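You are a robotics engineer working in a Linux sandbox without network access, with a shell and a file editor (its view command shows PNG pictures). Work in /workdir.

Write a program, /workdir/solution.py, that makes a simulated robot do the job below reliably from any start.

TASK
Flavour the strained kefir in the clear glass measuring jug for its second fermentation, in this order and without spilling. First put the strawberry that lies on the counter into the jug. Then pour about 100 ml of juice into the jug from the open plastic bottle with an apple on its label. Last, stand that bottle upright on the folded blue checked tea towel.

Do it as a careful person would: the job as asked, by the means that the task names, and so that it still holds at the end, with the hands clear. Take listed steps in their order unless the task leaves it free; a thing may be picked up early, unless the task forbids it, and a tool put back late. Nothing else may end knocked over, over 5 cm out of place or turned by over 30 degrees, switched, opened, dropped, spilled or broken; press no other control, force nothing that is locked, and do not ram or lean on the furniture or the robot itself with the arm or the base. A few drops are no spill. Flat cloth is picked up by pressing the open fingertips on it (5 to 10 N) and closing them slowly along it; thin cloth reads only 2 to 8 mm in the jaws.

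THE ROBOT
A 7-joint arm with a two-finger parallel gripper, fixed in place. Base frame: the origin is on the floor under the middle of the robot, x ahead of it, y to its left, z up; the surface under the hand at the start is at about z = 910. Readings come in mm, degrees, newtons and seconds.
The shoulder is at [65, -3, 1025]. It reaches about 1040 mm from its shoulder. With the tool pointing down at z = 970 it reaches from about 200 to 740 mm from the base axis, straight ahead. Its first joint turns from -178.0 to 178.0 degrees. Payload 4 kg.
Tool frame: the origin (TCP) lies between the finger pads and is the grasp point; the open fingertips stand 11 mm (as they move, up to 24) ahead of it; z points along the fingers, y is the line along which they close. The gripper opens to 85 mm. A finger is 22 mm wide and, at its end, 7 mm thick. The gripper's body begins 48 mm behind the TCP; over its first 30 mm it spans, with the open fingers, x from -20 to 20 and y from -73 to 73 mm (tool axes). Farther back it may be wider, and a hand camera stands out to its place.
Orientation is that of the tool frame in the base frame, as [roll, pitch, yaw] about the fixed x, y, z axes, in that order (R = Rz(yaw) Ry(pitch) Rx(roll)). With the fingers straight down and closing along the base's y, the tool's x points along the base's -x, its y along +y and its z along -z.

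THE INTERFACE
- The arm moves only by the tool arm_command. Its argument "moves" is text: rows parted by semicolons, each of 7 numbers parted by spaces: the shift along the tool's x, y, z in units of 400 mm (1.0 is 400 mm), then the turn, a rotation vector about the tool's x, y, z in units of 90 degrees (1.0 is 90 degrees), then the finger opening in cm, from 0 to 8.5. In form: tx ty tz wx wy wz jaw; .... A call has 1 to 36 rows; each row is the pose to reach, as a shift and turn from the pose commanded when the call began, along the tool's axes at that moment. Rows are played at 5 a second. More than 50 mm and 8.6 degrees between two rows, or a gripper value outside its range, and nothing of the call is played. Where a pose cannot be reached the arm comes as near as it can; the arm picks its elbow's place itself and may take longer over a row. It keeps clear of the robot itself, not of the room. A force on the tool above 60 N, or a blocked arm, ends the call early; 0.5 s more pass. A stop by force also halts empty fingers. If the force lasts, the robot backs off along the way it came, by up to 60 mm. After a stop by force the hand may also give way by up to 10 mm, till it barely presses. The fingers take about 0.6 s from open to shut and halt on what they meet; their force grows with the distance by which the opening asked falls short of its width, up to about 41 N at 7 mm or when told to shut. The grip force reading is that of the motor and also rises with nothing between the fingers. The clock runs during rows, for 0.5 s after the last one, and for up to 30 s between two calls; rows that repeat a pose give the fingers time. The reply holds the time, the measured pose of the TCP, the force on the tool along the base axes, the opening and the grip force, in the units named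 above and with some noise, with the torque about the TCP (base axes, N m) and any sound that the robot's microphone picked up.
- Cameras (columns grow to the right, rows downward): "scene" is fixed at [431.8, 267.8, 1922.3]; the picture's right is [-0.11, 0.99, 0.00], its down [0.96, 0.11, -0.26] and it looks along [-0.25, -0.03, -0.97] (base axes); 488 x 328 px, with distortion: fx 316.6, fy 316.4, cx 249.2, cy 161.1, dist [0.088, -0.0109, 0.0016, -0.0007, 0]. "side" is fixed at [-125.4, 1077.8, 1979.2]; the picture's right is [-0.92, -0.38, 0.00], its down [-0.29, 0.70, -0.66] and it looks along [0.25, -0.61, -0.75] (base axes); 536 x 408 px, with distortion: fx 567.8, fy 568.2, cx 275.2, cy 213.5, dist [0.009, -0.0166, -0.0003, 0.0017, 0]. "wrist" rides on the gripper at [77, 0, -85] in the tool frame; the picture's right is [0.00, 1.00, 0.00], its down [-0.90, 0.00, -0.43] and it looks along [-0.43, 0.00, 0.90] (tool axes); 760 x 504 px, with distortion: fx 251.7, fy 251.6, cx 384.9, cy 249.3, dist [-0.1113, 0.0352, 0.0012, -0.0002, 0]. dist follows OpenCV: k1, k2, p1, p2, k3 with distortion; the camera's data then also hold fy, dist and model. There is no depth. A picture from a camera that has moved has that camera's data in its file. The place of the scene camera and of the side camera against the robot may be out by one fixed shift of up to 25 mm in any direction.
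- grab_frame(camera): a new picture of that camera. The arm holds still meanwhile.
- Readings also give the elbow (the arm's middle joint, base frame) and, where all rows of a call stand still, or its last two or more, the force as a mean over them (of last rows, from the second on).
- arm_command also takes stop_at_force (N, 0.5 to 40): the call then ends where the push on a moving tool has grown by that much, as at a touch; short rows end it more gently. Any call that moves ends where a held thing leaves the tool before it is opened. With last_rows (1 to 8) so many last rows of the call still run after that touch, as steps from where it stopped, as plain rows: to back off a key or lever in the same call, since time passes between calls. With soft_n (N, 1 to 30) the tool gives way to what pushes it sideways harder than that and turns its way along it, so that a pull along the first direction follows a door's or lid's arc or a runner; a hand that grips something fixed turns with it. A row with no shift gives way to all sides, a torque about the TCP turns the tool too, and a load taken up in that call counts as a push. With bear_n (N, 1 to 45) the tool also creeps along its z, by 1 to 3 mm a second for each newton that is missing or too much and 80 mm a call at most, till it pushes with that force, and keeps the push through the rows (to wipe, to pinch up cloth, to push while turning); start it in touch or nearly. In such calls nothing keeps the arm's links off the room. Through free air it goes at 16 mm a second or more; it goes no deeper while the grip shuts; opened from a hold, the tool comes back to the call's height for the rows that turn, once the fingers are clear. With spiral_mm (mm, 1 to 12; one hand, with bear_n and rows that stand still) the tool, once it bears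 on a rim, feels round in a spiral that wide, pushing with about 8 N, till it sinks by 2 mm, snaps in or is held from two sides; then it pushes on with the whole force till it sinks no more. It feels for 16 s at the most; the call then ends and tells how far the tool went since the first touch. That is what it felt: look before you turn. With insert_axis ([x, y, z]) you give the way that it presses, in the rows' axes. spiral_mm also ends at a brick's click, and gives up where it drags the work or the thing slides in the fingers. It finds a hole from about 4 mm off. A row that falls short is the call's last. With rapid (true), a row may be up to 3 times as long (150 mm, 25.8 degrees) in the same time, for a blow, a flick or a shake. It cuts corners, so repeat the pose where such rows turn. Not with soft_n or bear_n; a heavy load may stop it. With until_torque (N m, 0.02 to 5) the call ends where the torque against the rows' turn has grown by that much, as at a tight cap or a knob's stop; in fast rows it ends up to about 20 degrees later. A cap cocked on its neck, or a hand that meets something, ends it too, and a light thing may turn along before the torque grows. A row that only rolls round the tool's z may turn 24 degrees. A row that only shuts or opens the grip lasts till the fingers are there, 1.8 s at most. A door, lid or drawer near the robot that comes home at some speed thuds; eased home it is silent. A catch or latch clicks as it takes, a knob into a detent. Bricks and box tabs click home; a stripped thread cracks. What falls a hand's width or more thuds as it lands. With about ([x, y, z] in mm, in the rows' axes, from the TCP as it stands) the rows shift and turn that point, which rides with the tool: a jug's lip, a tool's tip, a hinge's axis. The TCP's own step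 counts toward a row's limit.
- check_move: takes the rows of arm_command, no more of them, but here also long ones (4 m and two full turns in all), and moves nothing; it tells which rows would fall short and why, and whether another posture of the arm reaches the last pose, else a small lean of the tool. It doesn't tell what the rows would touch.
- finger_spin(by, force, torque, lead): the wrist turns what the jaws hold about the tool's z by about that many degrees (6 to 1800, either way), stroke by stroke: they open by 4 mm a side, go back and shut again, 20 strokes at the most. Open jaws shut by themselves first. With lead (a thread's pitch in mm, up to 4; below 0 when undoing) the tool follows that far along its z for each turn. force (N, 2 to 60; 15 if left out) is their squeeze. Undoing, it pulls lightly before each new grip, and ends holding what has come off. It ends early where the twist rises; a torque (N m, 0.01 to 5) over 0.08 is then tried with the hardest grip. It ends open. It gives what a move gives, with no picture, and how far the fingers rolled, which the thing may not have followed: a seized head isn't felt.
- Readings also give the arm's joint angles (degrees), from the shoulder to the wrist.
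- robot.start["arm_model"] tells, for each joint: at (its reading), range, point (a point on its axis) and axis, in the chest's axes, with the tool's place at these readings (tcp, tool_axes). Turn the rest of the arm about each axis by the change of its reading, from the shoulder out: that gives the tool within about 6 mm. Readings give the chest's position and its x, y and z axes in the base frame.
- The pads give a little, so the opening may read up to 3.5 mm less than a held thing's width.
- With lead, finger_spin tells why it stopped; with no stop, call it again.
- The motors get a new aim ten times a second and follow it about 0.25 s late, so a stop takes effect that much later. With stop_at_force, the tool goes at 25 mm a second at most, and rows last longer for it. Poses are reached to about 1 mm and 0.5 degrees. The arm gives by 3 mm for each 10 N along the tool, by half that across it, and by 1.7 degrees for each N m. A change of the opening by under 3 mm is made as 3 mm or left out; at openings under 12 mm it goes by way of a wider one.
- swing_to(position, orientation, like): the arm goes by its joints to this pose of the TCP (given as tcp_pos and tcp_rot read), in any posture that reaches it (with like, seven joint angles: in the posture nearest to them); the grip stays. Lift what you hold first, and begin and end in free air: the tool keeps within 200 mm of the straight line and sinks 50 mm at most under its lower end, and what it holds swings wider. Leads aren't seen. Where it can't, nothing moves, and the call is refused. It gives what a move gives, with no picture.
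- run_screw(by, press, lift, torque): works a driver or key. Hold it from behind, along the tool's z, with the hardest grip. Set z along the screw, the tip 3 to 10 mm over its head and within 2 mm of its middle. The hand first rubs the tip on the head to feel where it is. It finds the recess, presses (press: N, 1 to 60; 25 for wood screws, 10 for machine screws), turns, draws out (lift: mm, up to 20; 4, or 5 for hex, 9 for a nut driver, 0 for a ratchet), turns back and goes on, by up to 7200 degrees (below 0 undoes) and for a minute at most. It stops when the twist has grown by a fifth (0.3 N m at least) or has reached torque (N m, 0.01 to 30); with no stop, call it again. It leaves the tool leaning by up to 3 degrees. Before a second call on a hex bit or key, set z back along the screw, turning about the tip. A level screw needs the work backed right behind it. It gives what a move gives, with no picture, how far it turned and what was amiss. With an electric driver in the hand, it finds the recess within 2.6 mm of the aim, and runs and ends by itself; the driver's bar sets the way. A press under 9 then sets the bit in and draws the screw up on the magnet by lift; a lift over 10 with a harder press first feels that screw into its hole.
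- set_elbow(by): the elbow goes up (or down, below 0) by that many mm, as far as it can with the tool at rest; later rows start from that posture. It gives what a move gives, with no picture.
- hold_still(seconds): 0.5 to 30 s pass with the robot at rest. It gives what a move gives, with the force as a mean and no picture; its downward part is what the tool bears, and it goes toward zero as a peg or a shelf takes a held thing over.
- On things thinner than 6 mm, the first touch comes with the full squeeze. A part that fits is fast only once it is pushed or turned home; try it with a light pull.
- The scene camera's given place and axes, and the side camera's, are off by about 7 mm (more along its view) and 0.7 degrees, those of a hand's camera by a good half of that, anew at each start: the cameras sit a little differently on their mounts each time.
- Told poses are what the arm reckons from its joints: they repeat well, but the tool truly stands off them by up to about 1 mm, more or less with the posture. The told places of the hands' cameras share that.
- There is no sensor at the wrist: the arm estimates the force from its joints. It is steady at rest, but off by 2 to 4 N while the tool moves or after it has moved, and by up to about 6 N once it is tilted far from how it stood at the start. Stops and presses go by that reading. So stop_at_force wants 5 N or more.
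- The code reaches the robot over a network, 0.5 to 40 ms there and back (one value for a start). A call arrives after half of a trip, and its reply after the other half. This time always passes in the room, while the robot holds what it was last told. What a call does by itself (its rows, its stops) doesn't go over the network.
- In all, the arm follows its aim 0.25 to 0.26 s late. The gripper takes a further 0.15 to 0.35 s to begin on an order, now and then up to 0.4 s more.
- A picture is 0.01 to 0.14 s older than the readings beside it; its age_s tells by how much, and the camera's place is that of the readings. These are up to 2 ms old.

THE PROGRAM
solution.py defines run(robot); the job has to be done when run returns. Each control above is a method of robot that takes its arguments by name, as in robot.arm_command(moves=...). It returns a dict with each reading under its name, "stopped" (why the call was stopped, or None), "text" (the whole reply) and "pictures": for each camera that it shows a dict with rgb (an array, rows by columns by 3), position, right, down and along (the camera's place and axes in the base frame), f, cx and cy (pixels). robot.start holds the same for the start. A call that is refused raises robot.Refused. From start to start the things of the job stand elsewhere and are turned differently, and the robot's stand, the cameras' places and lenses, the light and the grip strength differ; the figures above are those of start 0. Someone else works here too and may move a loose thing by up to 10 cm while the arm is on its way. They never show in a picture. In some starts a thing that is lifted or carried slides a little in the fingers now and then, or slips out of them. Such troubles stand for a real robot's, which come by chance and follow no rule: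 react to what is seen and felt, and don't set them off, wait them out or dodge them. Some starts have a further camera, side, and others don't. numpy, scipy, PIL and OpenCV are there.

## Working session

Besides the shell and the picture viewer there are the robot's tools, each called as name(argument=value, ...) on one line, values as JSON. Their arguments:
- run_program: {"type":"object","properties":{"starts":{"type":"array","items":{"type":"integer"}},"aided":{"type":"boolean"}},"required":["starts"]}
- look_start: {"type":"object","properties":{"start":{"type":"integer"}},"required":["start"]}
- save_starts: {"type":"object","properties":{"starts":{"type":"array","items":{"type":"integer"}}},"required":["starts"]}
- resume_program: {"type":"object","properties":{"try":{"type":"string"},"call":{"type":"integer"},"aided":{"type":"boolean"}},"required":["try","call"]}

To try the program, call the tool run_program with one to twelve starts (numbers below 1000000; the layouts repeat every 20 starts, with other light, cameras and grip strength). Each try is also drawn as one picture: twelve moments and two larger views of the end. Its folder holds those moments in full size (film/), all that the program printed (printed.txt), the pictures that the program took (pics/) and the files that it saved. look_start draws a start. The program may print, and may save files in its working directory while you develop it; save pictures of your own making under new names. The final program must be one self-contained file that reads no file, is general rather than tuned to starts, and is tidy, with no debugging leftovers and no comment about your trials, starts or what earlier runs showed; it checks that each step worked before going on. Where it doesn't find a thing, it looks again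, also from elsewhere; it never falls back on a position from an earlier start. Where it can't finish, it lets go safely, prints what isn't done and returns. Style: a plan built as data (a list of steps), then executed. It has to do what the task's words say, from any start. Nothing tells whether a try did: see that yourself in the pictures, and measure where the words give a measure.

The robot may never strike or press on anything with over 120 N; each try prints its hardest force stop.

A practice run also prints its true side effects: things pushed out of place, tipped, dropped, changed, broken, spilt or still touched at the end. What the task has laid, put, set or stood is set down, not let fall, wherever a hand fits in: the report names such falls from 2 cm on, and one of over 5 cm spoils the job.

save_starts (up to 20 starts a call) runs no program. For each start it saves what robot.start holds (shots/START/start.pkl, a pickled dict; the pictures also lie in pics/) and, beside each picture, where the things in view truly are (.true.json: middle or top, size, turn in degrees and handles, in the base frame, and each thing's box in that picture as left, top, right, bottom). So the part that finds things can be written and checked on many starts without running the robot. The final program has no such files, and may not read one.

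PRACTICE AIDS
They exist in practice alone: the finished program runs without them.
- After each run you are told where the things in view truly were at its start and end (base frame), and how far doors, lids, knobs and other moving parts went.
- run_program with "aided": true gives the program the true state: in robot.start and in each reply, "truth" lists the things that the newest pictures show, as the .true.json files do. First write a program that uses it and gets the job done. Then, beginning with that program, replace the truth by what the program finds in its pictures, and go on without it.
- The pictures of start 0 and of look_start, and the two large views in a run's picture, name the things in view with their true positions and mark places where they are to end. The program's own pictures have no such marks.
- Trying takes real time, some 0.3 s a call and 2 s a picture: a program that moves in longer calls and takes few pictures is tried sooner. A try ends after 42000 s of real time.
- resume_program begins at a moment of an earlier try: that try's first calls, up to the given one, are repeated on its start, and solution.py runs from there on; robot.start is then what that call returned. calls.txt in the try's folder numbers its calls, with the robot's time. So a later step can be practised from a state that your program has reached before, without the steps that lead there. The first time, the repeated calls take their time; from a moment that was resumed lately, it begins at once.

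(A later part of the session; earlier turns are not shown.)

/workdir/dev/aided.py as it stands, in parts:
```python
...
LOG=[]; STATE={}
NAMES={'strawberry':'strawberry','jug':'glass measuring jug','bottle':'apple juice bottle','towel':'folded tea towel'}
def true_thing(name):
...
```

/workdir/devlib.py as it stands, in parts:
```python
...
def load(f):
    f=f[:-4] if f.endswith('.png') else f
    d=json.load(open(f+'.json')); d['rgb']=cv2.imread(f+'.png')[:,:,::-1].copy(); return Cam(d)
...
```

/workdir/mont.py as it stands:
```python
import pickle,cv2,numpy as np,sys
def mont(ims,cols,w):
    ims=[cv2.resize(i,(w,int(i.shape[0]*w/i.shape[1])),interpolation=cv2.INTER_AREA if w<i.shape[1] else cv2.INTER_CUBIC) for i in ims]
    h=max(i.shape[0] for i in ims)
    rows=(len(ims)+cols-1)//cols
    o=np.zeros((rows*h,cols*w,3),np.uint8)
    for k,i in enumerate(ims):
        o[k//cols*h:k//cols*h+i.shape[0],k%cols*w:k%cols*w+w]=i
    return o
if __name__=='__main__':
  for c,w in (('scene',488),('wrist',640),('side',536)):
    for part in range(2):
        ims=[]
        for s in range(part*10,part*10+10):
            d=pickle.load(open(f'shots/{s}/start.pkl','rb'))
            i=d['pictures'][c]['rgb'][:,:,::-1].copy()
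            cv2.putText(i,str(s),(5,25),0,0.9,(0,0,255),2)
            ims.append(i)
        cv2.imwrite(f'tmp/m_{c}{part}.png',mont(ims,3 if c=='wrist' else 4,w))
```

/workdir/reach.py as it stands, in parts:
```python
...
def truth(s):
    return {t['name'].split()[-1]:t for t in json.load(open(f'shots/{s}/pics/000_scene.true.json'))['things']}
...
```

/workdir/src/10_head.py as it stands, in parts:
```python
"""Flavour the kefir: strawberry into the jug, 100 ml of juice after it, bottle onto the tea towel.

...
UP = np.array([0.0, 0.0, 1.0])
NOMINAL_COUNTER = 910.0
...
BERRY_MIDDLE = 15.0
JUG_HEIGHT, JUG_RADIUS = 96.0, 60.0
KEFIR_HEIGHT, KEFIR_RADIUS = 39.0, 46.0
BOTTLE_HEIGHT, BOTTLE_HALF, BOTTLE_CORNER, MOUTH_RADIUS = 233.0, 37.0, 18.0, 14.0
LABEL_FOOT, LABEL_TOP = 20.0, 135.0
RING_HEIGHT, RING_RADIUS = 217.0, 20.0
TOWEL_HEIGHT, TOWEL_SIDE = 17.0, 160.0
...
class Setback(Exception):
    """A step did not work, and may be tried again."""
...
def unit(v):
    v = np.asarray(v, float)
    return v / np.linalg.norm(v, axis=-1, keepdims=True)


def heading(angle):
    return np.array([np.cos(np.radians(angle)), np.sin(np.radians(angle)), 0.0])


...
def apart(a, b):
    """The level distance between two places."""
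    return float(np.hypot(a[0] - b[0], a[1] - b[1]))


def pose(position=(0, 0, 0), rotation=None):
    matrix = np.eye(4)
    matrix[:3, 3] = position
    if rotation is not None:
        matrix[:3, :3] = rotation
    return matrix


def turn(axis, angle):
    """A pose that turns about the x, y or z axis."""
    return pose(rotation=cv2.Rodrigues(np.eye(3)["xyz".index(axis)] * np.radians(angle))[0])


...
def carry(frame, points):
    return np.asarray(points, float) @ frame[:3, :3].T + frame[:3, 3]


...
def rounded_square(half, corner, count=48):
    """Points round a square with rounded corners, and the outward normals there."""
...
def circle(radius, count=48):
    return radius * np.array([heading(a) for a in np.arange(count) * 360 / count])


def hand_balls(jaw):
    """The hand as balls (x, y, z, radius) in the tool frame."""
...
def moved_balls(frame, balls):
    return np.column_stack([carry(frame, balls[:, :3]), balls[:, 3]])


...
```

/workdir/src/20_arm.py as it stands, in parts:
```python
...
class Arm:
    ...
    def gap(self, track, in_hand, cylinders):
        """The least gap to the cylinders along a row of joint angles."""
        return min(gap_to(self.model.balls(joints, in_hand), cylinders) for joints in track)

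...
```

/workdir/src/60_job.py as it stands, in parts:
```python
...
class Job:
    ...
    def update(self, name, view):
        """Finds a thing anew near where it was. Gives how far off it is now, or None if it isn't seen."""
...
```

View /workdir/tmp/a.png

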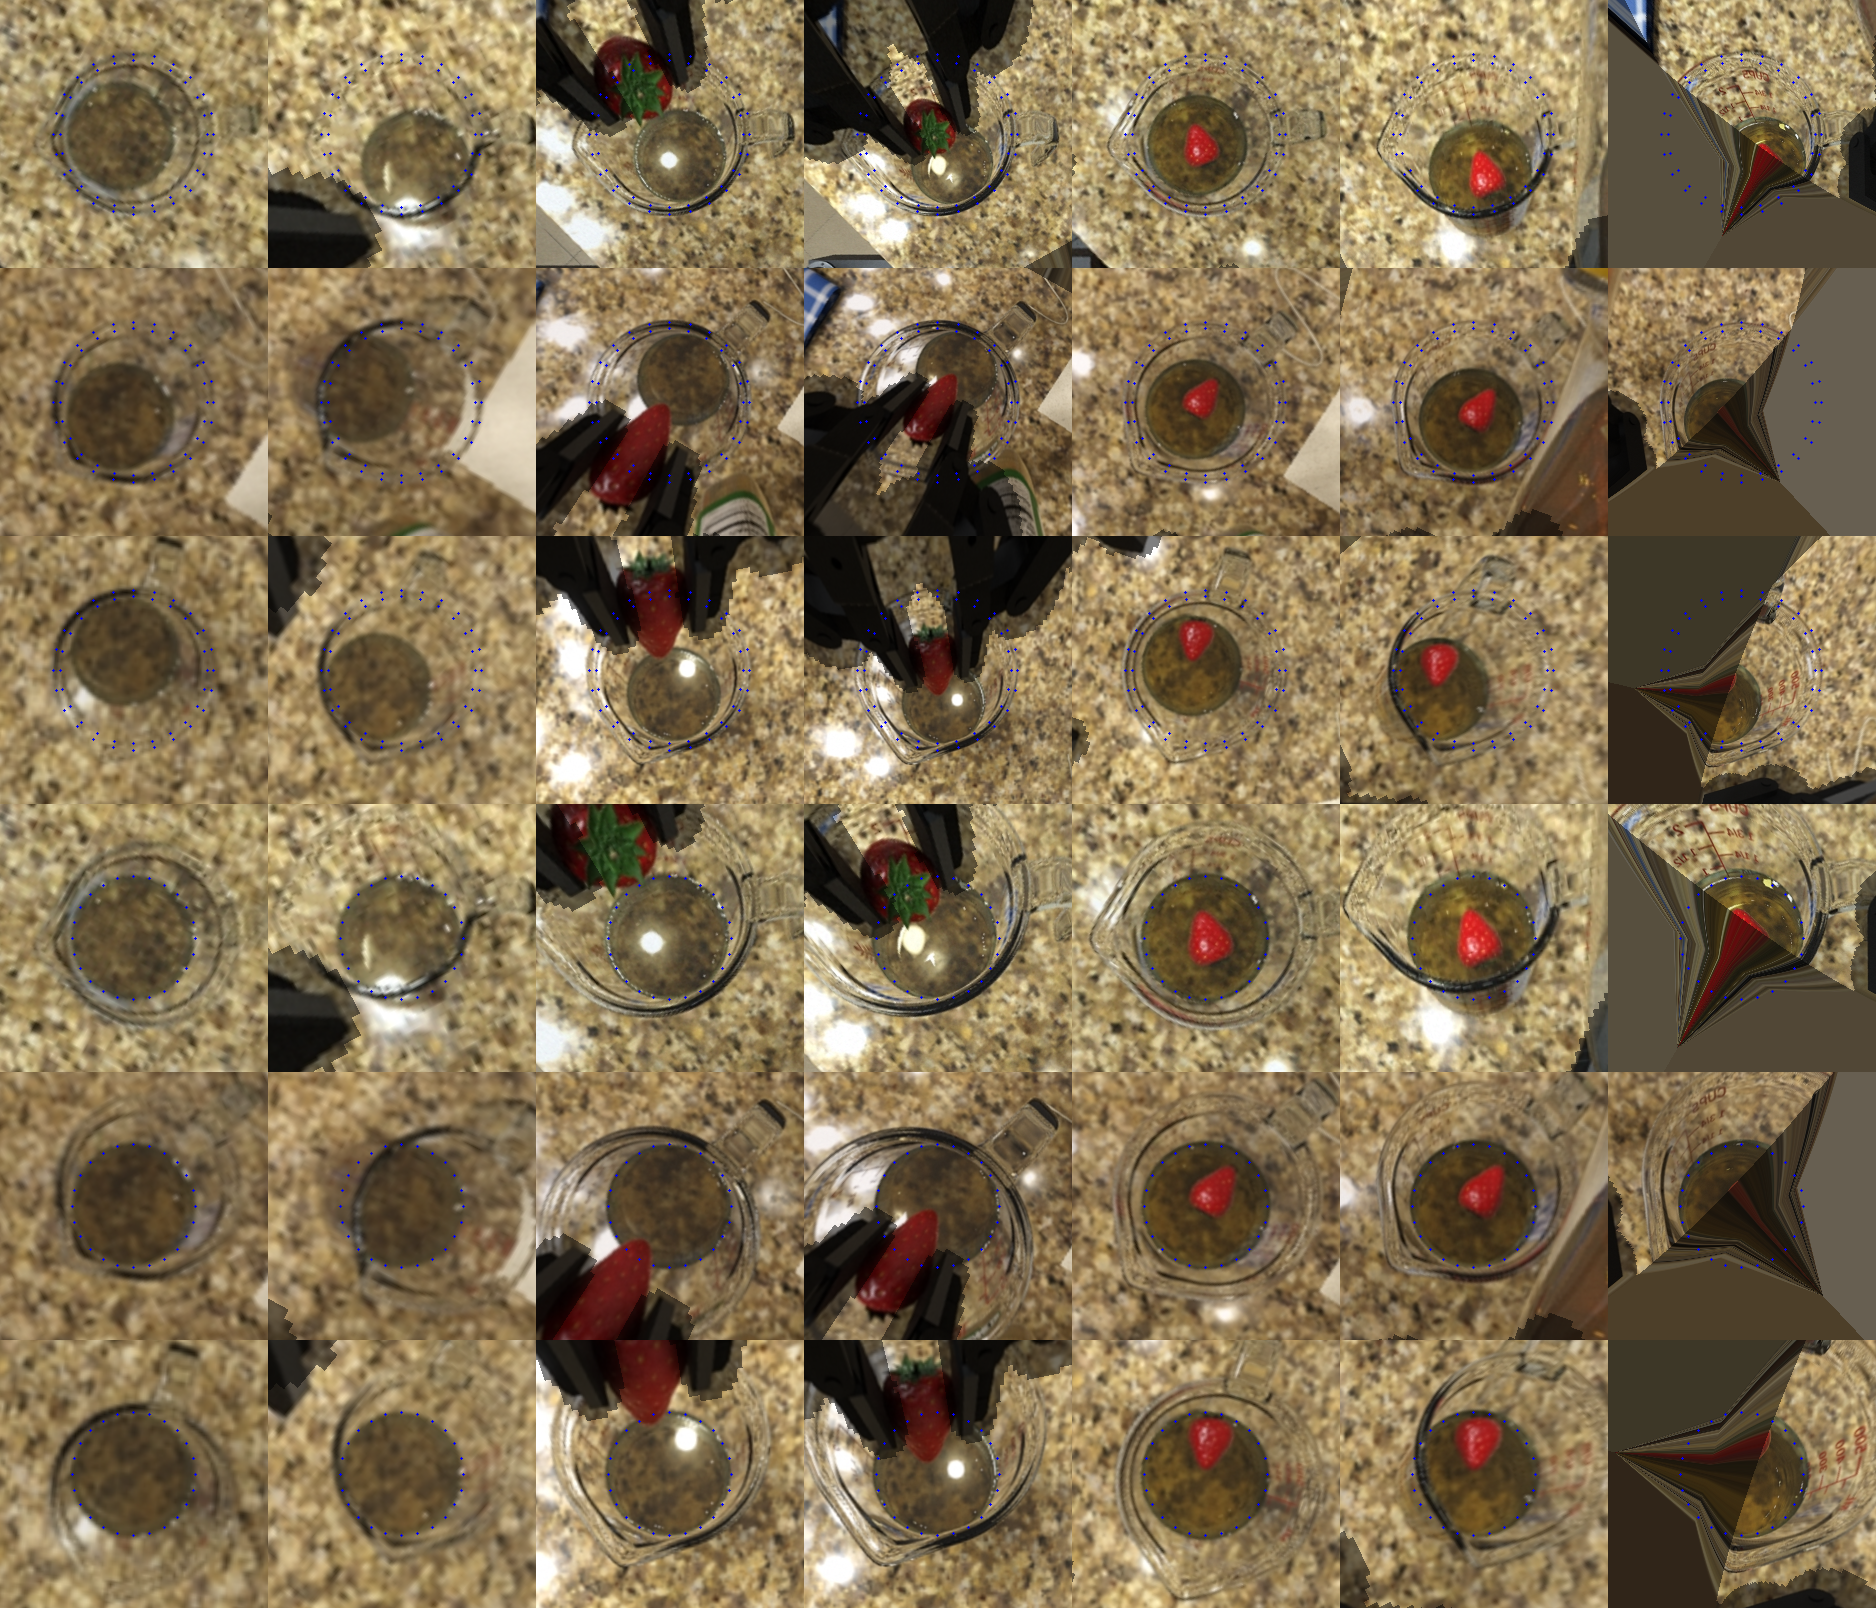

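```bash
cd /workdir; cat > src/30_view.py <<'E'

# ---------------------------------------------------------------- pictures

class Rig:
    """What the survey tells of the set-up: the camera's seat on the hand, the counter's height and its hue."""

    def __init__(self):
        self.mount, self.counter, self.hue = np.eye(4), NOMINAL_COUNTER, np.zeros(2)


class View:
    """One picture of the hand's camera. Balls (in the base frame) mark what hides part of it."""

    def __init__(self, picture, rig, balls):
        self.rig = rig
        axes = Rotation.from_matrix(np.transpose([picture["right"], picture["down"], picture["along"]]))
        self.told = pose(picture["position"], axes.as_matrix())
        self.lens = np.array([[picture["f"], 0, picture["cx"]], [0, picture.get("fy", picture["f"]), picture["cy"]],
                              [0, 0, 1.0]])
        self.distortion = np.array(picture.get("dist", np.zeros(5)), float)
        logs = np.log(cv2.GaussianBlur(np.asarray(picture["rgb"], np.float32), (0, 0), 0.6) + 6)
        self.light, self.ratios = logs.mean(axis=2), logs[..., :2] - logs[..., 1:]
        self.free = self.clear_of(balls)

    @property
    def frame(self):
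        return self.told @ self.rig.mount

    @property
    def place(self):
        return self.frame[:3, 3]

    @property
    def red(self):
        """Red over green, as against the counter."""
        return self.ratios[..., 0] - float(self.rig.hue[0])

    @property
    def yellow(self):
        """Green over blue, as against the counter."""
        return self.ratios[..., 1] - float(self.rig.hue[1])

    @property
    def warm(self):
        """Red over blue, as against the counter."""
        return self.red + self.yellow

    def clear_of(self, balls):
        """Which pixels look past the balls."""
        height, width = self.light.shape
        pixels = np.stack(np.meshgrid(np.arange(2, width, 4), np.arange(2, height, 4)), -1)
        offsets = balls[:, :3] - self.place
        sine = (balls[:, 3] + 3) / np.linalg.norm(offsets, axis=1)
        ahead = (sine < 1) & (offsets @ self.frame[:3, 2] > 20)
        cosine = self.rays(pixels) @ unit(offsets[ahead]).T
        free = (cosine < np.sqrt(1 - sine[ahead] ** 2)).all(axis=1).reshape(pixels.shape[:2])
        return cv2.resize(free.astype(np.uint8), (width, height), interpolation=cv2.INTER_NEAREST)

    def project(self, points):
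        local = carry(np.linalg.inv(self.frame), points)
        depth = np.maximum(local[..., 2], 1e-3)
        x, y = np.clip(local[..., 0] / depth, -2.5, 2.5), np.clip(local[..., 1] / depth, -2.5, 2.5)
        k1, k2, p1, p2, k3 = self.distortion
        r2 = x * x + y * y
        bend = np.maximum(1 + r2 * (k1 + r2 * (k2 + r2 * k3)), 0.6)
        u = x * bend + 2 * p1 * x * y + p2 * (r2 + 2 * x * x)
        v = y * bend + p1 * (r2 + 2 * y * y) + 2 * p2 * x * y
        return np.stack([u, v], -1) * self.lens.diagonal()[:2] + self.lens[:2, 2]

    def straightened(self, pixels):
        """The pixels' rays in the camera's own axes."""
        flat = cv2.undistortPointsIter(np.asarray(pixels, float).reshape(-1, 1, 2), self.lens, self.distortion,
                                       None, None, (cv2.TERM_CRITERIA_COUNT, 20, 0)).reshape(-1, 2)
        return unit(np.column_stack([flat, np.ones(len(flat))]))

    def rays(self, pixels):
        return self.straightened(pixels) @ self.frame[:3, :3].T

    def sample(self, image, points):
        """An image's values at the points (rows by columns by 3), and which of them are in sight."""
        pixels = self.project(points).astype(np.float32)
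        seen = cv2.remap(self.free, pixels, None, cv2.INTER_NEAREST) > 0
        return cv2.remap(image, pixels, None, cv2.INTER_LINEAR, borderMode=cv2.BORDER_REPLICATE), seen


class Patch:
    """A square of the counter as a grid: columns along x, rows along y."""

    def __init__(self, middle, half, step, counter):
        steps = np.arange(-half, half + step / 2, step)
        x, y = np.meshgrid(middle[0] + steps, middle[1] + steps)
        self.points, self.step = np.stack([x, y, np.full_like(x, counter)], -1), step

    def at(self, row, column):
        return self.points[0, 0] + self.step * np.array([column, row, 0])

    def within(self, middle, radius):
        return np.linalg.norm(self.points[..., :2] - middle[:2], axis=2) < radius

    def lifted(self, view, image, height):
        """An image as it would lie at a height over the patch, and where that is in sight."""
        return view.sample(image, self.points + height * UP)

    def band(self, inner, outer):
        """A ring-shaped kernel that sums to one, and the direction of each of its cells from the middle."""
        steps = np.arange(-np.ceil(outer / self.step), np.ceil(outer / self.step) + 1) * self.step
        offsets = steps[None, :] + 1j * steps[:, None]
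        radius = np.abs(offsets)
        weights = np.clip(np.minimum(radius - inner if inner else np.inf, outer - radius) / self.step + 0.5, 0, 1)
        return weights / weights.sum(), np.angle(offsets)

    @staticmethod
    def spread(image, kernel):
        return cv2.filter2D(image.astype(np.float32), -1, kernel, borderType=cv2.BORDER_CONSTANT)

    def mean(self, values, seen, inner, outer):
        """The mean of what is seen in a ring round each point. It fades where little of the ring is seen."""
        kernel = self.band(inner, outer)[0]
        return self.spread(values * seen, kernel) / np.maximum(self.spread(seen, kernel), 0.6)

    def roundness(self, view, height, inner, outer, order):
        """How well the edges at a height follow a ring round each point: bright outside (order 1) or any (order 2)."""
        light, seen = self.lifted(view, view.light, height)
        slope = cv2.Sobel(light, -1, 1, 0) + 1j * cv2.Sobel(light, -1, 0, 1)
        seen = cv2.erode(seen.astype(np.uint8), np.ones((3, 3)))
        edges = seen * (slope / np.hypot(np.abs(slope), 0.25 * self.step)) ** order
        kernel, angle = self.band(inner, outer)
        total = (self.spread(edges.real, kernel * np.cos(order * angle))
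                 + self.spread(edges.imag, kernel * np.sin(order * angle)))
        return total / np.sqrt(np.maximum(self.spread(seen, kernel), 0.4))

    def peak(self, scores):
        """The place of the best score, and that score."""
        place, score = summit(scores)
        return self.at(*place), score


def summit(image):
    """The row and column of an image's highest point, finer than its pixels, and its height."""
    peak = np.unravel_index(np.argmax(image), image.shape)
    place = np.array(peak, float)
    for axis, line in enumerate((image[:, peak[1]], image[peak[0]])):
        if 0 < peak[axis] < len(line) - 1:
            before, top, after = line[peak[axis] - 1:peak[axis] + 2]
            place[axis] += (after - before) / (2 * (2 * top - before - after) + 1e-9)
    return place, float(image[peak])


def ramp(values, low, high):
    return np.clip((values - low) / (high - low), 0, 1)

E
cat > src/35_calib.py <<'E'

def matches(first, second, counter):
    """Pixels of two views that show the same spots of the counter's speckle."""
    patch = Patch((first.place + second.place) / 2, 560, 2.0, counter)
    maps, both = [], True
    for view in (first, second):
        light, seen = patch.lifted(view, view.light, 0)
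        maps.append(light - cv2.GaussianBlur(light, (0, 0), 5))
        both = both & seen & patch.within(view.place, 1.5 * (view.place[2] - counter))
    half, slack = 16, 14
    both = cv2.erode(both.astype(np.uint8), np.ones((2 * half + 9, 2 * half + 9)))
    here, there = [], []
    for row, column in itertools.product(range(half + slack, len(both) - half - slack, 24), repeat=2):
        if not both[row, column]:
            continue
        spot, area = (image[row - size:row + size + 1, column - size:column + size + 1]
                      for image, size in zip(maps, (half, half + slack)))
        place, likeness = summit(cv2.matchTemplate(area, spot, cv2.TM_CCOEFF_NORMED))
        if likeness > 0.65 and np.abs(place - slack).max() < slack - 1:
            here.append(patch.at(row, column))
            there.append(patch.at(*(place - slack + (row, column))))
    return first.project(np.reshape(here, (-1, 3))), second.project(np.reshape(there, (-1, 3)))


def calibrate(rig, views):
    """Sets the rig so that the views agree on the counter."""
    pairs, hues = [], []
    for first, second in itertools.combinations(views, 2):
        here, there = matches(first, second, rig.counter)
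        if len(here) > 4:
            pairs.append((first.told, first.straightened(here), second.told, second.straightened(there)))
            hues.append(cv2.remap(cv2.blur(first.ratios, (9, 9)), here[None].astype(np.float32), None, 0)[0])
    if not pairs:
        raise Setback("the counter is not in view")

    def unpack(x):
        return pose(x[:3], Rotation.from_rotvec(x[3:6], degrees=True).as_matrix()), NOMINAL_COUNTER + x[6]

    def on_counter(frame, rays, height):
        rays = rays @ frame[:3, :3].T
        return frame[:2, 3] + rays[:, :2] * ((height - frame[2, 3]) / rays[:, 2:])

    def misfit(x):
        mount, height = unpack(x)
        gaps = [on_counter(first @ mount, here, height) - on_counter(second @ mount, there, height)
                for first, here, second, there in pairs]
        return np.concatenate([*(gap.ravel() for gap in gaps), np.tile(x / [4, 4, 4, 0.5, 0.5, 0.5, 1], 12)])

    rough = least_squares(misfit, np.zeros(7), loss="soft_l1").x
    rig.mount, rig.counter = unpack(least_squares(misfit, rough, loss="cauchy").x)
    rig.hue = np.median(np.vstack(hues), axis=0)

E
cat > src/40_find.py <<'E'

# ---------------------------------------------------------------- finding the things

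def berry_scores(view, patch):
    """A red spot of a strawberry's size with nothing red round it."""
    red, seen = patch.lifted(view, ramp(view.red, 0.45, 0.9), BERRY_MIDDLE)
    return patch.mean(red, seen, 0, 14) - 2 * patch.mean(red, seen, 27, 36)


def towel_scores(view, patch):
    """A blue area of the towel's size with nothing blue round it."""
    blue, seen = patch.lifted(view, ramp(-view.warm, 0.75, 1.05), TOWEL_HEIGHT)
    return patch.mean(blue, seen, 0, 85) - 2 * patch.mean(blue, seen, 120, 140)


def jug_scores(view, patch, level=KEFIR_HEIGHT):
    """The dark disc of the kefir, with the rings of the glass rim above it."""
    radius = KEFIR_RADIUS + (level - KEFIR_HEIGHT) / 7
    light, seen = patch.lifted(view, view.light, level)
    light = light - np.median(view.light[view.free > 0])
    darker = patch.mean(light, seen, radius + 3, radius + 12) - patch.mean(light, seen, radius - 16, radius - 2)
    return (patch.roundness(view, level, radius - 1.5, radius + 1.5, 1),
            patch.roundness(view, JUG_HEIGHT, JUG_RADIUS - 8, JUG_RADIUS + 1, 2), darker)


def bottle_scores(view, patch):
    """The yellow ring at the neck, with the white label under it."""
    yellow, seen = patch.lifted(view, np.clip(view.yellow - np.abs(view.red), -0.1, 0.6), RING_HEIGHT)
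    ring = patch.mean(yellow, seen, RING_RADIUS - 3, RING_RADIUS + 1) - np.maximum(
        patch.mean(yellow, seen, 0, RING_RADIUS - 9), patch.mean(yellow, seen, RING_RADIUS + 5, RING_RADIUS + 11))
    white, seen = patch.lifted(view, ramp(-view.warm, 0.15, 0.4), LABEL_TOP - 15)
    label = patch.mean(white, seen, BOTTLE_HALF - 2, BOTTLE_HALF + 4) - patch.mean(white, seen, 60, 75)
    return ring, label

E
cat > lab.py <<'E'
"""offline helpers on the real sources"""
import json,glob,pickle,os,sys,time
for _f in sorted(glob.glob('/workdir/src/*.py')): exec(compile(open(_f).read(),_f,'exec'))
np.set_printoptions(precision=1,suppress=True,linewidth=200)
from mont import mont
NAMES={'strawberry':'strawberry','jug':'glass measuring jug','bottle':'apple juice bottle','towel':'folded tea towel'}
def picture(f):
    d=json.load(open(f[:-4]+'.json')); d['rgb']=cv2.imread(f)[:,:,::-1].copy(); return d
def tool_of(p,r): return pose(p,Rotation.from_euler('xyz',r,degrees=True).as_matrix())
def truth_thing(truth,name):
    t=truth[NAMES[name]]; p=np.array(t['centre'],float); p[2]=910
    if name=='jug': p-=16*heading(t['yaw'])
    return p,t['yaw']
class Run:
    def __init__(s,d):
        s.d=d; s.k=int(d.split('start')[-1]); s.log=json.load(open(d+'/log.json'))
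        s.files=sorted(glob.glob(d+'/pics/*wrist.png'))
        s.first=s.files.pop(0); s.log=[l for l in s.log if l['cam']=='wrist']; s.rig=Rig(); s.cache={}
    def start_view(s):
        st=pickle.load(open(f'/workdir/shots/{s.k%20}/start.pkl','rb')); p=picture(s.first)
        return s.make(p,tool_of(st['tcp_pos'],st['tcp_rot']),85)
    def survey(s): return [s.start_view()]+[s.view(i) for i in s.where('survey')]
    def calib(s):
        f=s.d+'/rig.pkl'
        if os.path.exists(f): s.rig.__dict__.update(pickle.load(open(f,'rb')))
        else: calibrate(s.rig,s.survey()); pickle.dump(s.rig.__dict__,open(f,'wb'))
        return s
    def make(s,p,tool,jaw,extra=None):
        balls=hand_balls(jaw)
        if extra is not None: balls=np.vstack([balls,extra])
        v=View(p,s.rig,moved_balls(tool,balls)); v.tool=tool; v.rgb=p['rgb']; return v
    def view(s,i,extra=None):
        l=s.log[i]
        v=s.make(picture(s.files[i]),tool_of(l['tcp'],l['rot']),l['jaw'],extra)
        v.log=l; v.name=s.d.split('/')[-1].replace('_start','s')+':%d'%i; return v
    def where(s,*who): return [i for i,l in enumerate(s.log) if all(w in l['who'] for w in who)]
def runs(pat='*'): return [Run(d).calib() for d in sorted(glob.glob('/workdir/runs/'+pat)) if os.path.exists(d+'/log.json') and int(d.split('/')[-1][:3])>=10]
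def heat(s,lo,hi): return cv2.applyColorMap((ramp(s,lo,hi)*255).astype(np.uint8),cv2.COLORMAP_JET)[::-1]
def second(patch,s,p,r=25): return float(s[~patch.within(p,r)].max())
E
python3 - <<'E'
from lab import *
np.set_printoptions(precision=2)
for r in runs():
    print(r.k,r.rig.mount[:3,3],r.rig.counter,r.rig.hue)
    J=truth_thing(r.log[0]['truth'],'jug')[0]
    for i in r.where('survey')+r.where('drop_berry')+r.where('pour')[:2]+r.where('grasp_bottle')[:1]:
        v=r.view(i); patch=Patch(J+[7,-11,0],190,1.0 if i>3 else 2.0,910)
        S=jug_scores(v,patch); o=''
        for s in (*S,S[0]+S[1]+.5*S[2]):
            p,b=patch.peak(np.where(patch.within(J,10),s,-9)); o+=' | %5.2f %5.2f e%4.1f'%(b,second(patch,s,J),apart(p,J))
        print(v.name,v.log['who'][0][:6],'d%4.0f h%4.0f'%(apart(v.place,J),v.place[2]-910),o)
E
```

```text
0 [ 0.74  1.39 -2.22] 909.9446320384203 [0.12 0.33]
010s0:0 survey d  75 h 495  |  0.84  0.41 e 0.7 |  0.32  0.27 e 6.6 |  0.35  0.49 e 0.4 |  1.30  0.78 e 0.8
010s0:1 survey d 210 h 494  |  0.52  0.45 e 3.6 |  0.23  0.20 e 7.7 |  0.39  0.45 e 4.4 |  0.81  0.67 e 4.5
010s0:2 survey d 445 h 495  |  0.09  0.54 e 8.3 |  0.14  0.18 e 3.0 |  0.02  0.47 e 8.5 |  0.15  0.73 e 8.3
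010s0:3 survey d 646 h 495  |  0.00  0.08 e 8.1 |  0.00  0.07 e 8.2 |  0.00  0.10 e 7.1 |  0.00  0.09 e 7.1
010s0:9 drop_b d  76 h 261  |  0.53  0.44 e 4.3 |  0.40  0.16 e 3.3 |  0.25  0.92 e 8.5 |  1.00  0.90 e 4.3
010s0:10 drop_b d  76 h 206  |  0.34  0.38 e 5.8 |  0.39  0.19 e 0.8 |  0.31  0.57 e 8.7 |  0.75  0.67 e 5.5
010s0:11 drop_b d  76 h 262  |  0.58  0.31 e 8.3 |  0.43  0.16 e 4.0 |  0.45  0.55 e 8.6 |  1.15  0.56 e 8.1
010s0:12 view_f d  47 h 297  |  0.44  0.36 e 4.8 |  0.37  0.18 e 3.2 |  0.52  0.81 e 2.0 |  1.05  0.70 e 4.4
010s0:20 peek d 163 h 340  |  0.52  0.35 e 5.9 |  0.32  0.22 e 4.9 |  0.54  0.51 e 3.1 |  0.96  0.51 e 6.2
010s0:21 pour d  83 h 210  |  0.33  0.30 e 5.4 |  0.25  0.14 e 2.6 |  0.34  0.44 e 9.2 |  0.68  0.46 e 5.3
010s0:13 view_f d 279 h 389  |  0.48  0.38 e 6.6 |  0.31  0.22 e 7.9 |  0.47  0.22 e 5.0 |  0.84  0.47 e 7.7
16 [ 4.35 -0.37 -0.23] 910.0583161287124 [0.17 0.34]
010s16:0 survey d 261 h 492  |  0.52  0.36 e 0.7 |  0.31  0.33 e 8.0 |  0.38  0.31 e 2.5 |  0.92  0.52 e 1.1
010s16:1 survey d 125 h 493  |  0.73  0.61 e 1.8 |  0.36  0.28 e 5.5 |  0.40  0.63 e 3.0 |  1.23  1.06 e 1.7
010s16:2 survey d 336 h 493  |  0.54  0.55 e 3.7 |  0.28  0.24 e 8.2 |  0.46  0.49 e 2.0 |  0.98  0.92 e 2.2
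010s16:3 survey d 572 h 492  |  0.00  0.50 e 8.2 |  0.22  0.41 e 1.2 |  0.01  0.42 e 8.5 |  0.22  0.67 e 1.2
010s16:9 drop_b d  78 h 259  |  0.73  0.34 e 1.7 |  0.41  0.21 e 1.7 |  0.41  0.72 e 4.7 |  1.31  0.56 e 1.6
010s16:10 drop_b d  78 h 204  |  0.43  0.39 e 3.1 |  0.46  0.24 e 2.2 |  0.39  0.61 e 8.5 |  0.96  0.65 e 2.9
010s16:11 drop_b d  78 h 259  |  0.54  0.35 e 4.8 |  0.39  0.22 e 1.7 |  0.60  0.47 e 5.5 |  1.19  0.56 e 4.8
010s16:12 view_f d  45 h 295  |  0.52  0.40 e 3.7 |  0.35  0.27 e 2.8 |  0.58  0.23 e 2.2 |  1.12  0.59 e 3.9
010s16:20 peek d  82 h 346  |  0.71  0.34 e 4.0 |  0.44  0.21 e 4.4 |  0.66  0.34 e 5.9 |  1.42  0.48 e 3.9
010s16:21 pour d  58 h 209  |  0.50  0.31 e 3.4 |  0.26  0.19 e 1.4 |  0.41  0.28 e 6.5 |  0.90  0.41 e 3.3
010s16:13 view_f d 284 h 342  |  0.53  0.43 e 7.5 |  0.29  0.39 e 6.9 |  0.38  0.36 e 8.5 |  0.81  0.67 e 8.4
8 [-3.5   4.61 -5.08] 909.8867741401891 [0.14 0.33]
010s8:0 survey d 174 h 497  |  0.68  0.36 e 2.9 |  0.30  0.18 e 8.5 |  0.45  0.21 e 4.6 |  1.11  0.42 e 3.3
010s8:1 survey d 127 h 497  |  0.68  0.36 e 3.0 |  0.33  0.16 e 4.5 |  0.46  0.21 e 7.9 |  1.07  0.47 e 2.7
010s8:2 survey d 365 h 497  |  0.37  0.35 e 8.2 |  0.33  0.15 e 5.4 |  0.31  0.25 e 4.2 |  0.81  0.47 e 2.9
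010s8:3 survey d 584 h 497  |  0.00  0.30 e 8.1 |  0.00  0.13 e 7.8 |  0.00  0.18 e 7.6 |  0.00  0.35 e 7.6
010s8:9 drop_b d  75 h 266  |  0.66  0.44 e 2.2 |  0.40  0.21 e 3.3 |  0.30  0.96 e 6.0 |  1.17  0.78 e 2.3
010s8:10 drop_b d  76 h 210  |  0.48  0.40 e 4.2 |  0.39  0.17 e 0.4 |  0.39  0.75 e 8.7 |  0.97  0.65 e 4.0
010s8:11 drop_b d  75 h 266  |  0.54  0.45 e 4.9 |  0.40  0.20 e 3.9 |  0.57  0.37 e 6.6 |  1.18  0.68 e 4.8
010s8:12 view_f d  50 h 300  |  0.52  0.36 e 3.2 |  0.37  0.20 e 5.4 |  0.57  0.25 e 1.2 |  1.14  0.47 e 3.0
010s8:20 peek d 168 h 339  |  0.64  0.37 e 4.3 |  0.30  0.22 e 1.7 |  0.52  0.41 e 2.2 |  1.12  0.58 e 3.9
010s8:21 pour d  89 h 205  |  0.40  0.26 e 5.2 |  0.26  0.26 e 1.0 |  0.43  0.33 e 8.9 |  0.80  0.38 e 5.1
010s8:13 view_f d 306 h 344  |  0.55  0.41 e 6.5 |  0.27  0.21 e 9.0 |  0.36  0.27 e 8.7 |  0.85  0.68 e 6.3
```

```bash
cd /workdir; python3 - <<'E'
from lab import *
np.set_printoptions(precision=2)
R=runs(); ims=[]
def radial(v,J,zs,rs,order):
    out=np.zeros((len(zs),len(rs)))
    for a,z in enumerate(zs):
        P=J+z*UP+rs[:,None,None]*circle(1,180)[None]
        L,s=v.sample(v.light,P); L=L.astype(float)
        gr=np.gradient(L,axis=0)/(rs[1]-rs[0]); gt=(np.roll(L,-1,1)-np.roll(L,1,1))/(2*rs[:,None]*np.pi/90)
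        n=np.hypot(np.hypot(gr,gt),.03); e=gr/n if order==1 else (gr**2-gt**2)/n**2
        out[a]=(e*s).mean(1)
    return out
for name,sel,zs,rs,order in (('before',lambda r:r.where('survey')+r.where('drop_berry')[:2],np.arange(25,55,1.),np.arange(36,56,.5),1),('after',lambda r:r.where('drop_berry')[2:]+r.where('pour')[:2]+r.where('grasp_bottle')[:1],np.arange(25,55,1.),np.arange(36,56,.5),1),
   ('rim',lambda r:r.where('drop_berry')+r.where('pour')[:2]+r.where('survey'),np.arange(76,106,1.),np.arange(46,66,.5),2)):
    for r in R:
        J=truth_thing(r.log[0]['truth'],'jug')[0]
        t=sum(radial(r.view(i),J,zs,rs,order) for i in sel(r)); p,b=summit(t)
        print(name,r.k,'z',zs[0]+p[0],'r',rs[0]+p[1]*.5,b); ims.append(cv2.resize(heat(t,0,b),None,fx=10,fy=10,interpolation=0))
cv2.imwrite('tmp/a.png',mont(ims,3,400))
E
```

```text
before 0 z 42.27476880128267 r 44.416214480869726 2.0601790219504457
before 16 z 43.837024377534064 r 44.9190915701846 2.8569163668622033
before 8 z 45.3448521429336 r 45.00029708935289 2.509347308735051
after 0 z 47.65191812469311 r 46.29937754639143 2.315649580488518
after 16 z 46.28768019686734 r 46.68275522360871 3.7858980132489712
after 8 z 43.78153264222479 r 47.35599571865835 3.1942838886020257
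rim 0 z 87.31287654760558 r 53.18845006371211 3.9896005458094486
rim 16 z 93.35591916192 r 61.61012295791363 4.734100264727095
rim 8 z 80.88491065025684 r 54.1648993996272 4.006540145112484
```

View /workdir/tmp/a.png

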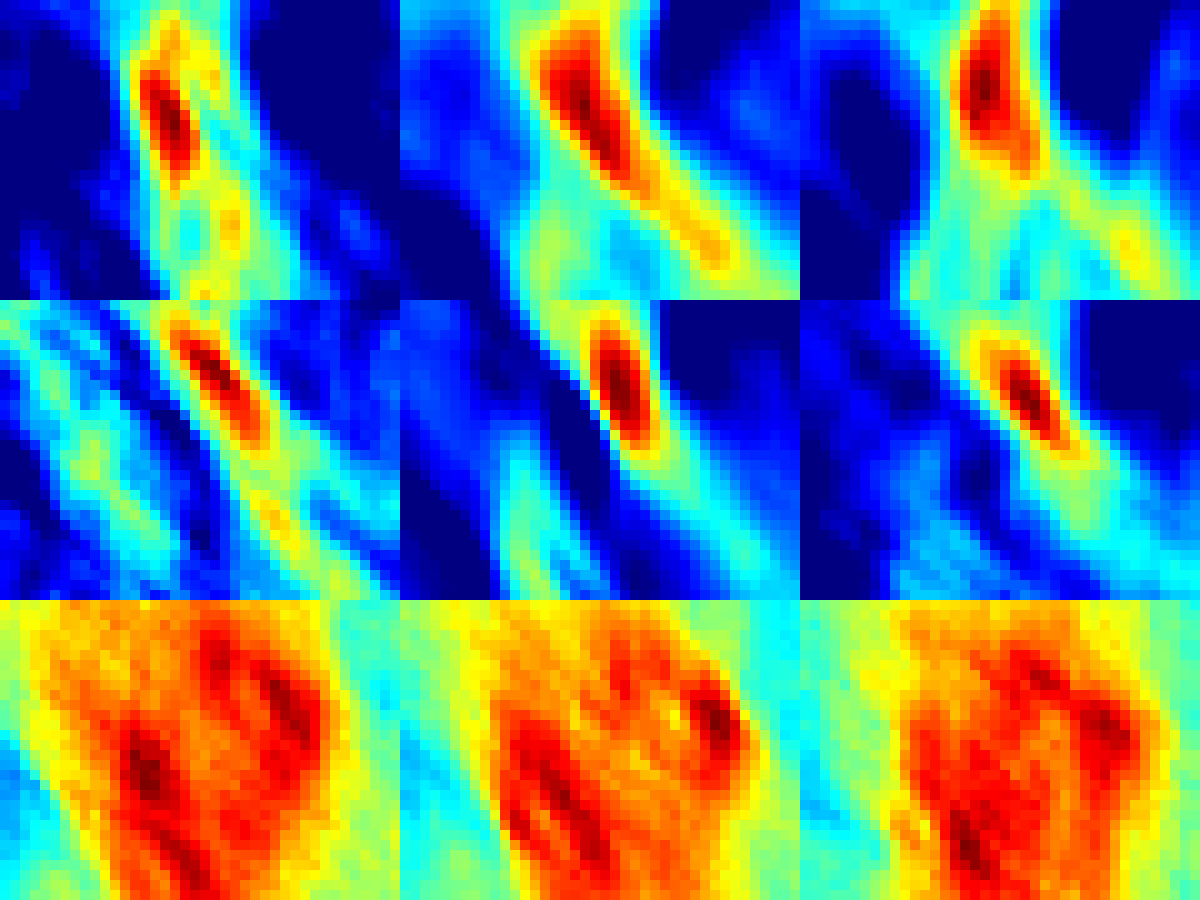

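```bash
cd /workdir; python3 - <<'E'
from lab import *
R=runs(); ims=[]
for r in R:
    for i in [r.where('grasp_bottle')[k] for k in (0,2,4)]:
        v=r.view(i); B,yaw=truth_thing(v.log['truth'],'bottle'); P=pose(B)@turn('z',yaw)
        k=4 if i==r.where('grasp_bottle')[0] else 2.5 if i==r.where('grasp_bottle')[2] else 1.3
        c=v.project(B+140*UP); im=cv2.warpAffine(v.rgb[:,:,::-1],np.array([[k,0,300-k*c[0]],[0,k,(430 if k<2 else 330)-k*c[1]]]),(600,640),flags=cv2.INTER_CUBIC)
        for pts in (rounded_square(37,18)[0]+135*UP,circle(20,24)+217*UP,rounded_square(37,18)[0]+20*UP):
            for p in (v.project(carry(P,pts))-c)*k+[300,430 if k<2 else 330]: cv2.circle(im,tuple(np.round(p).astype(int)),1,(255,0,255),-1)
        ims.append(im)
cv2.imwrite('tmp/a.png',mont(ims,3,600))
E
```

```text
(no output)
```

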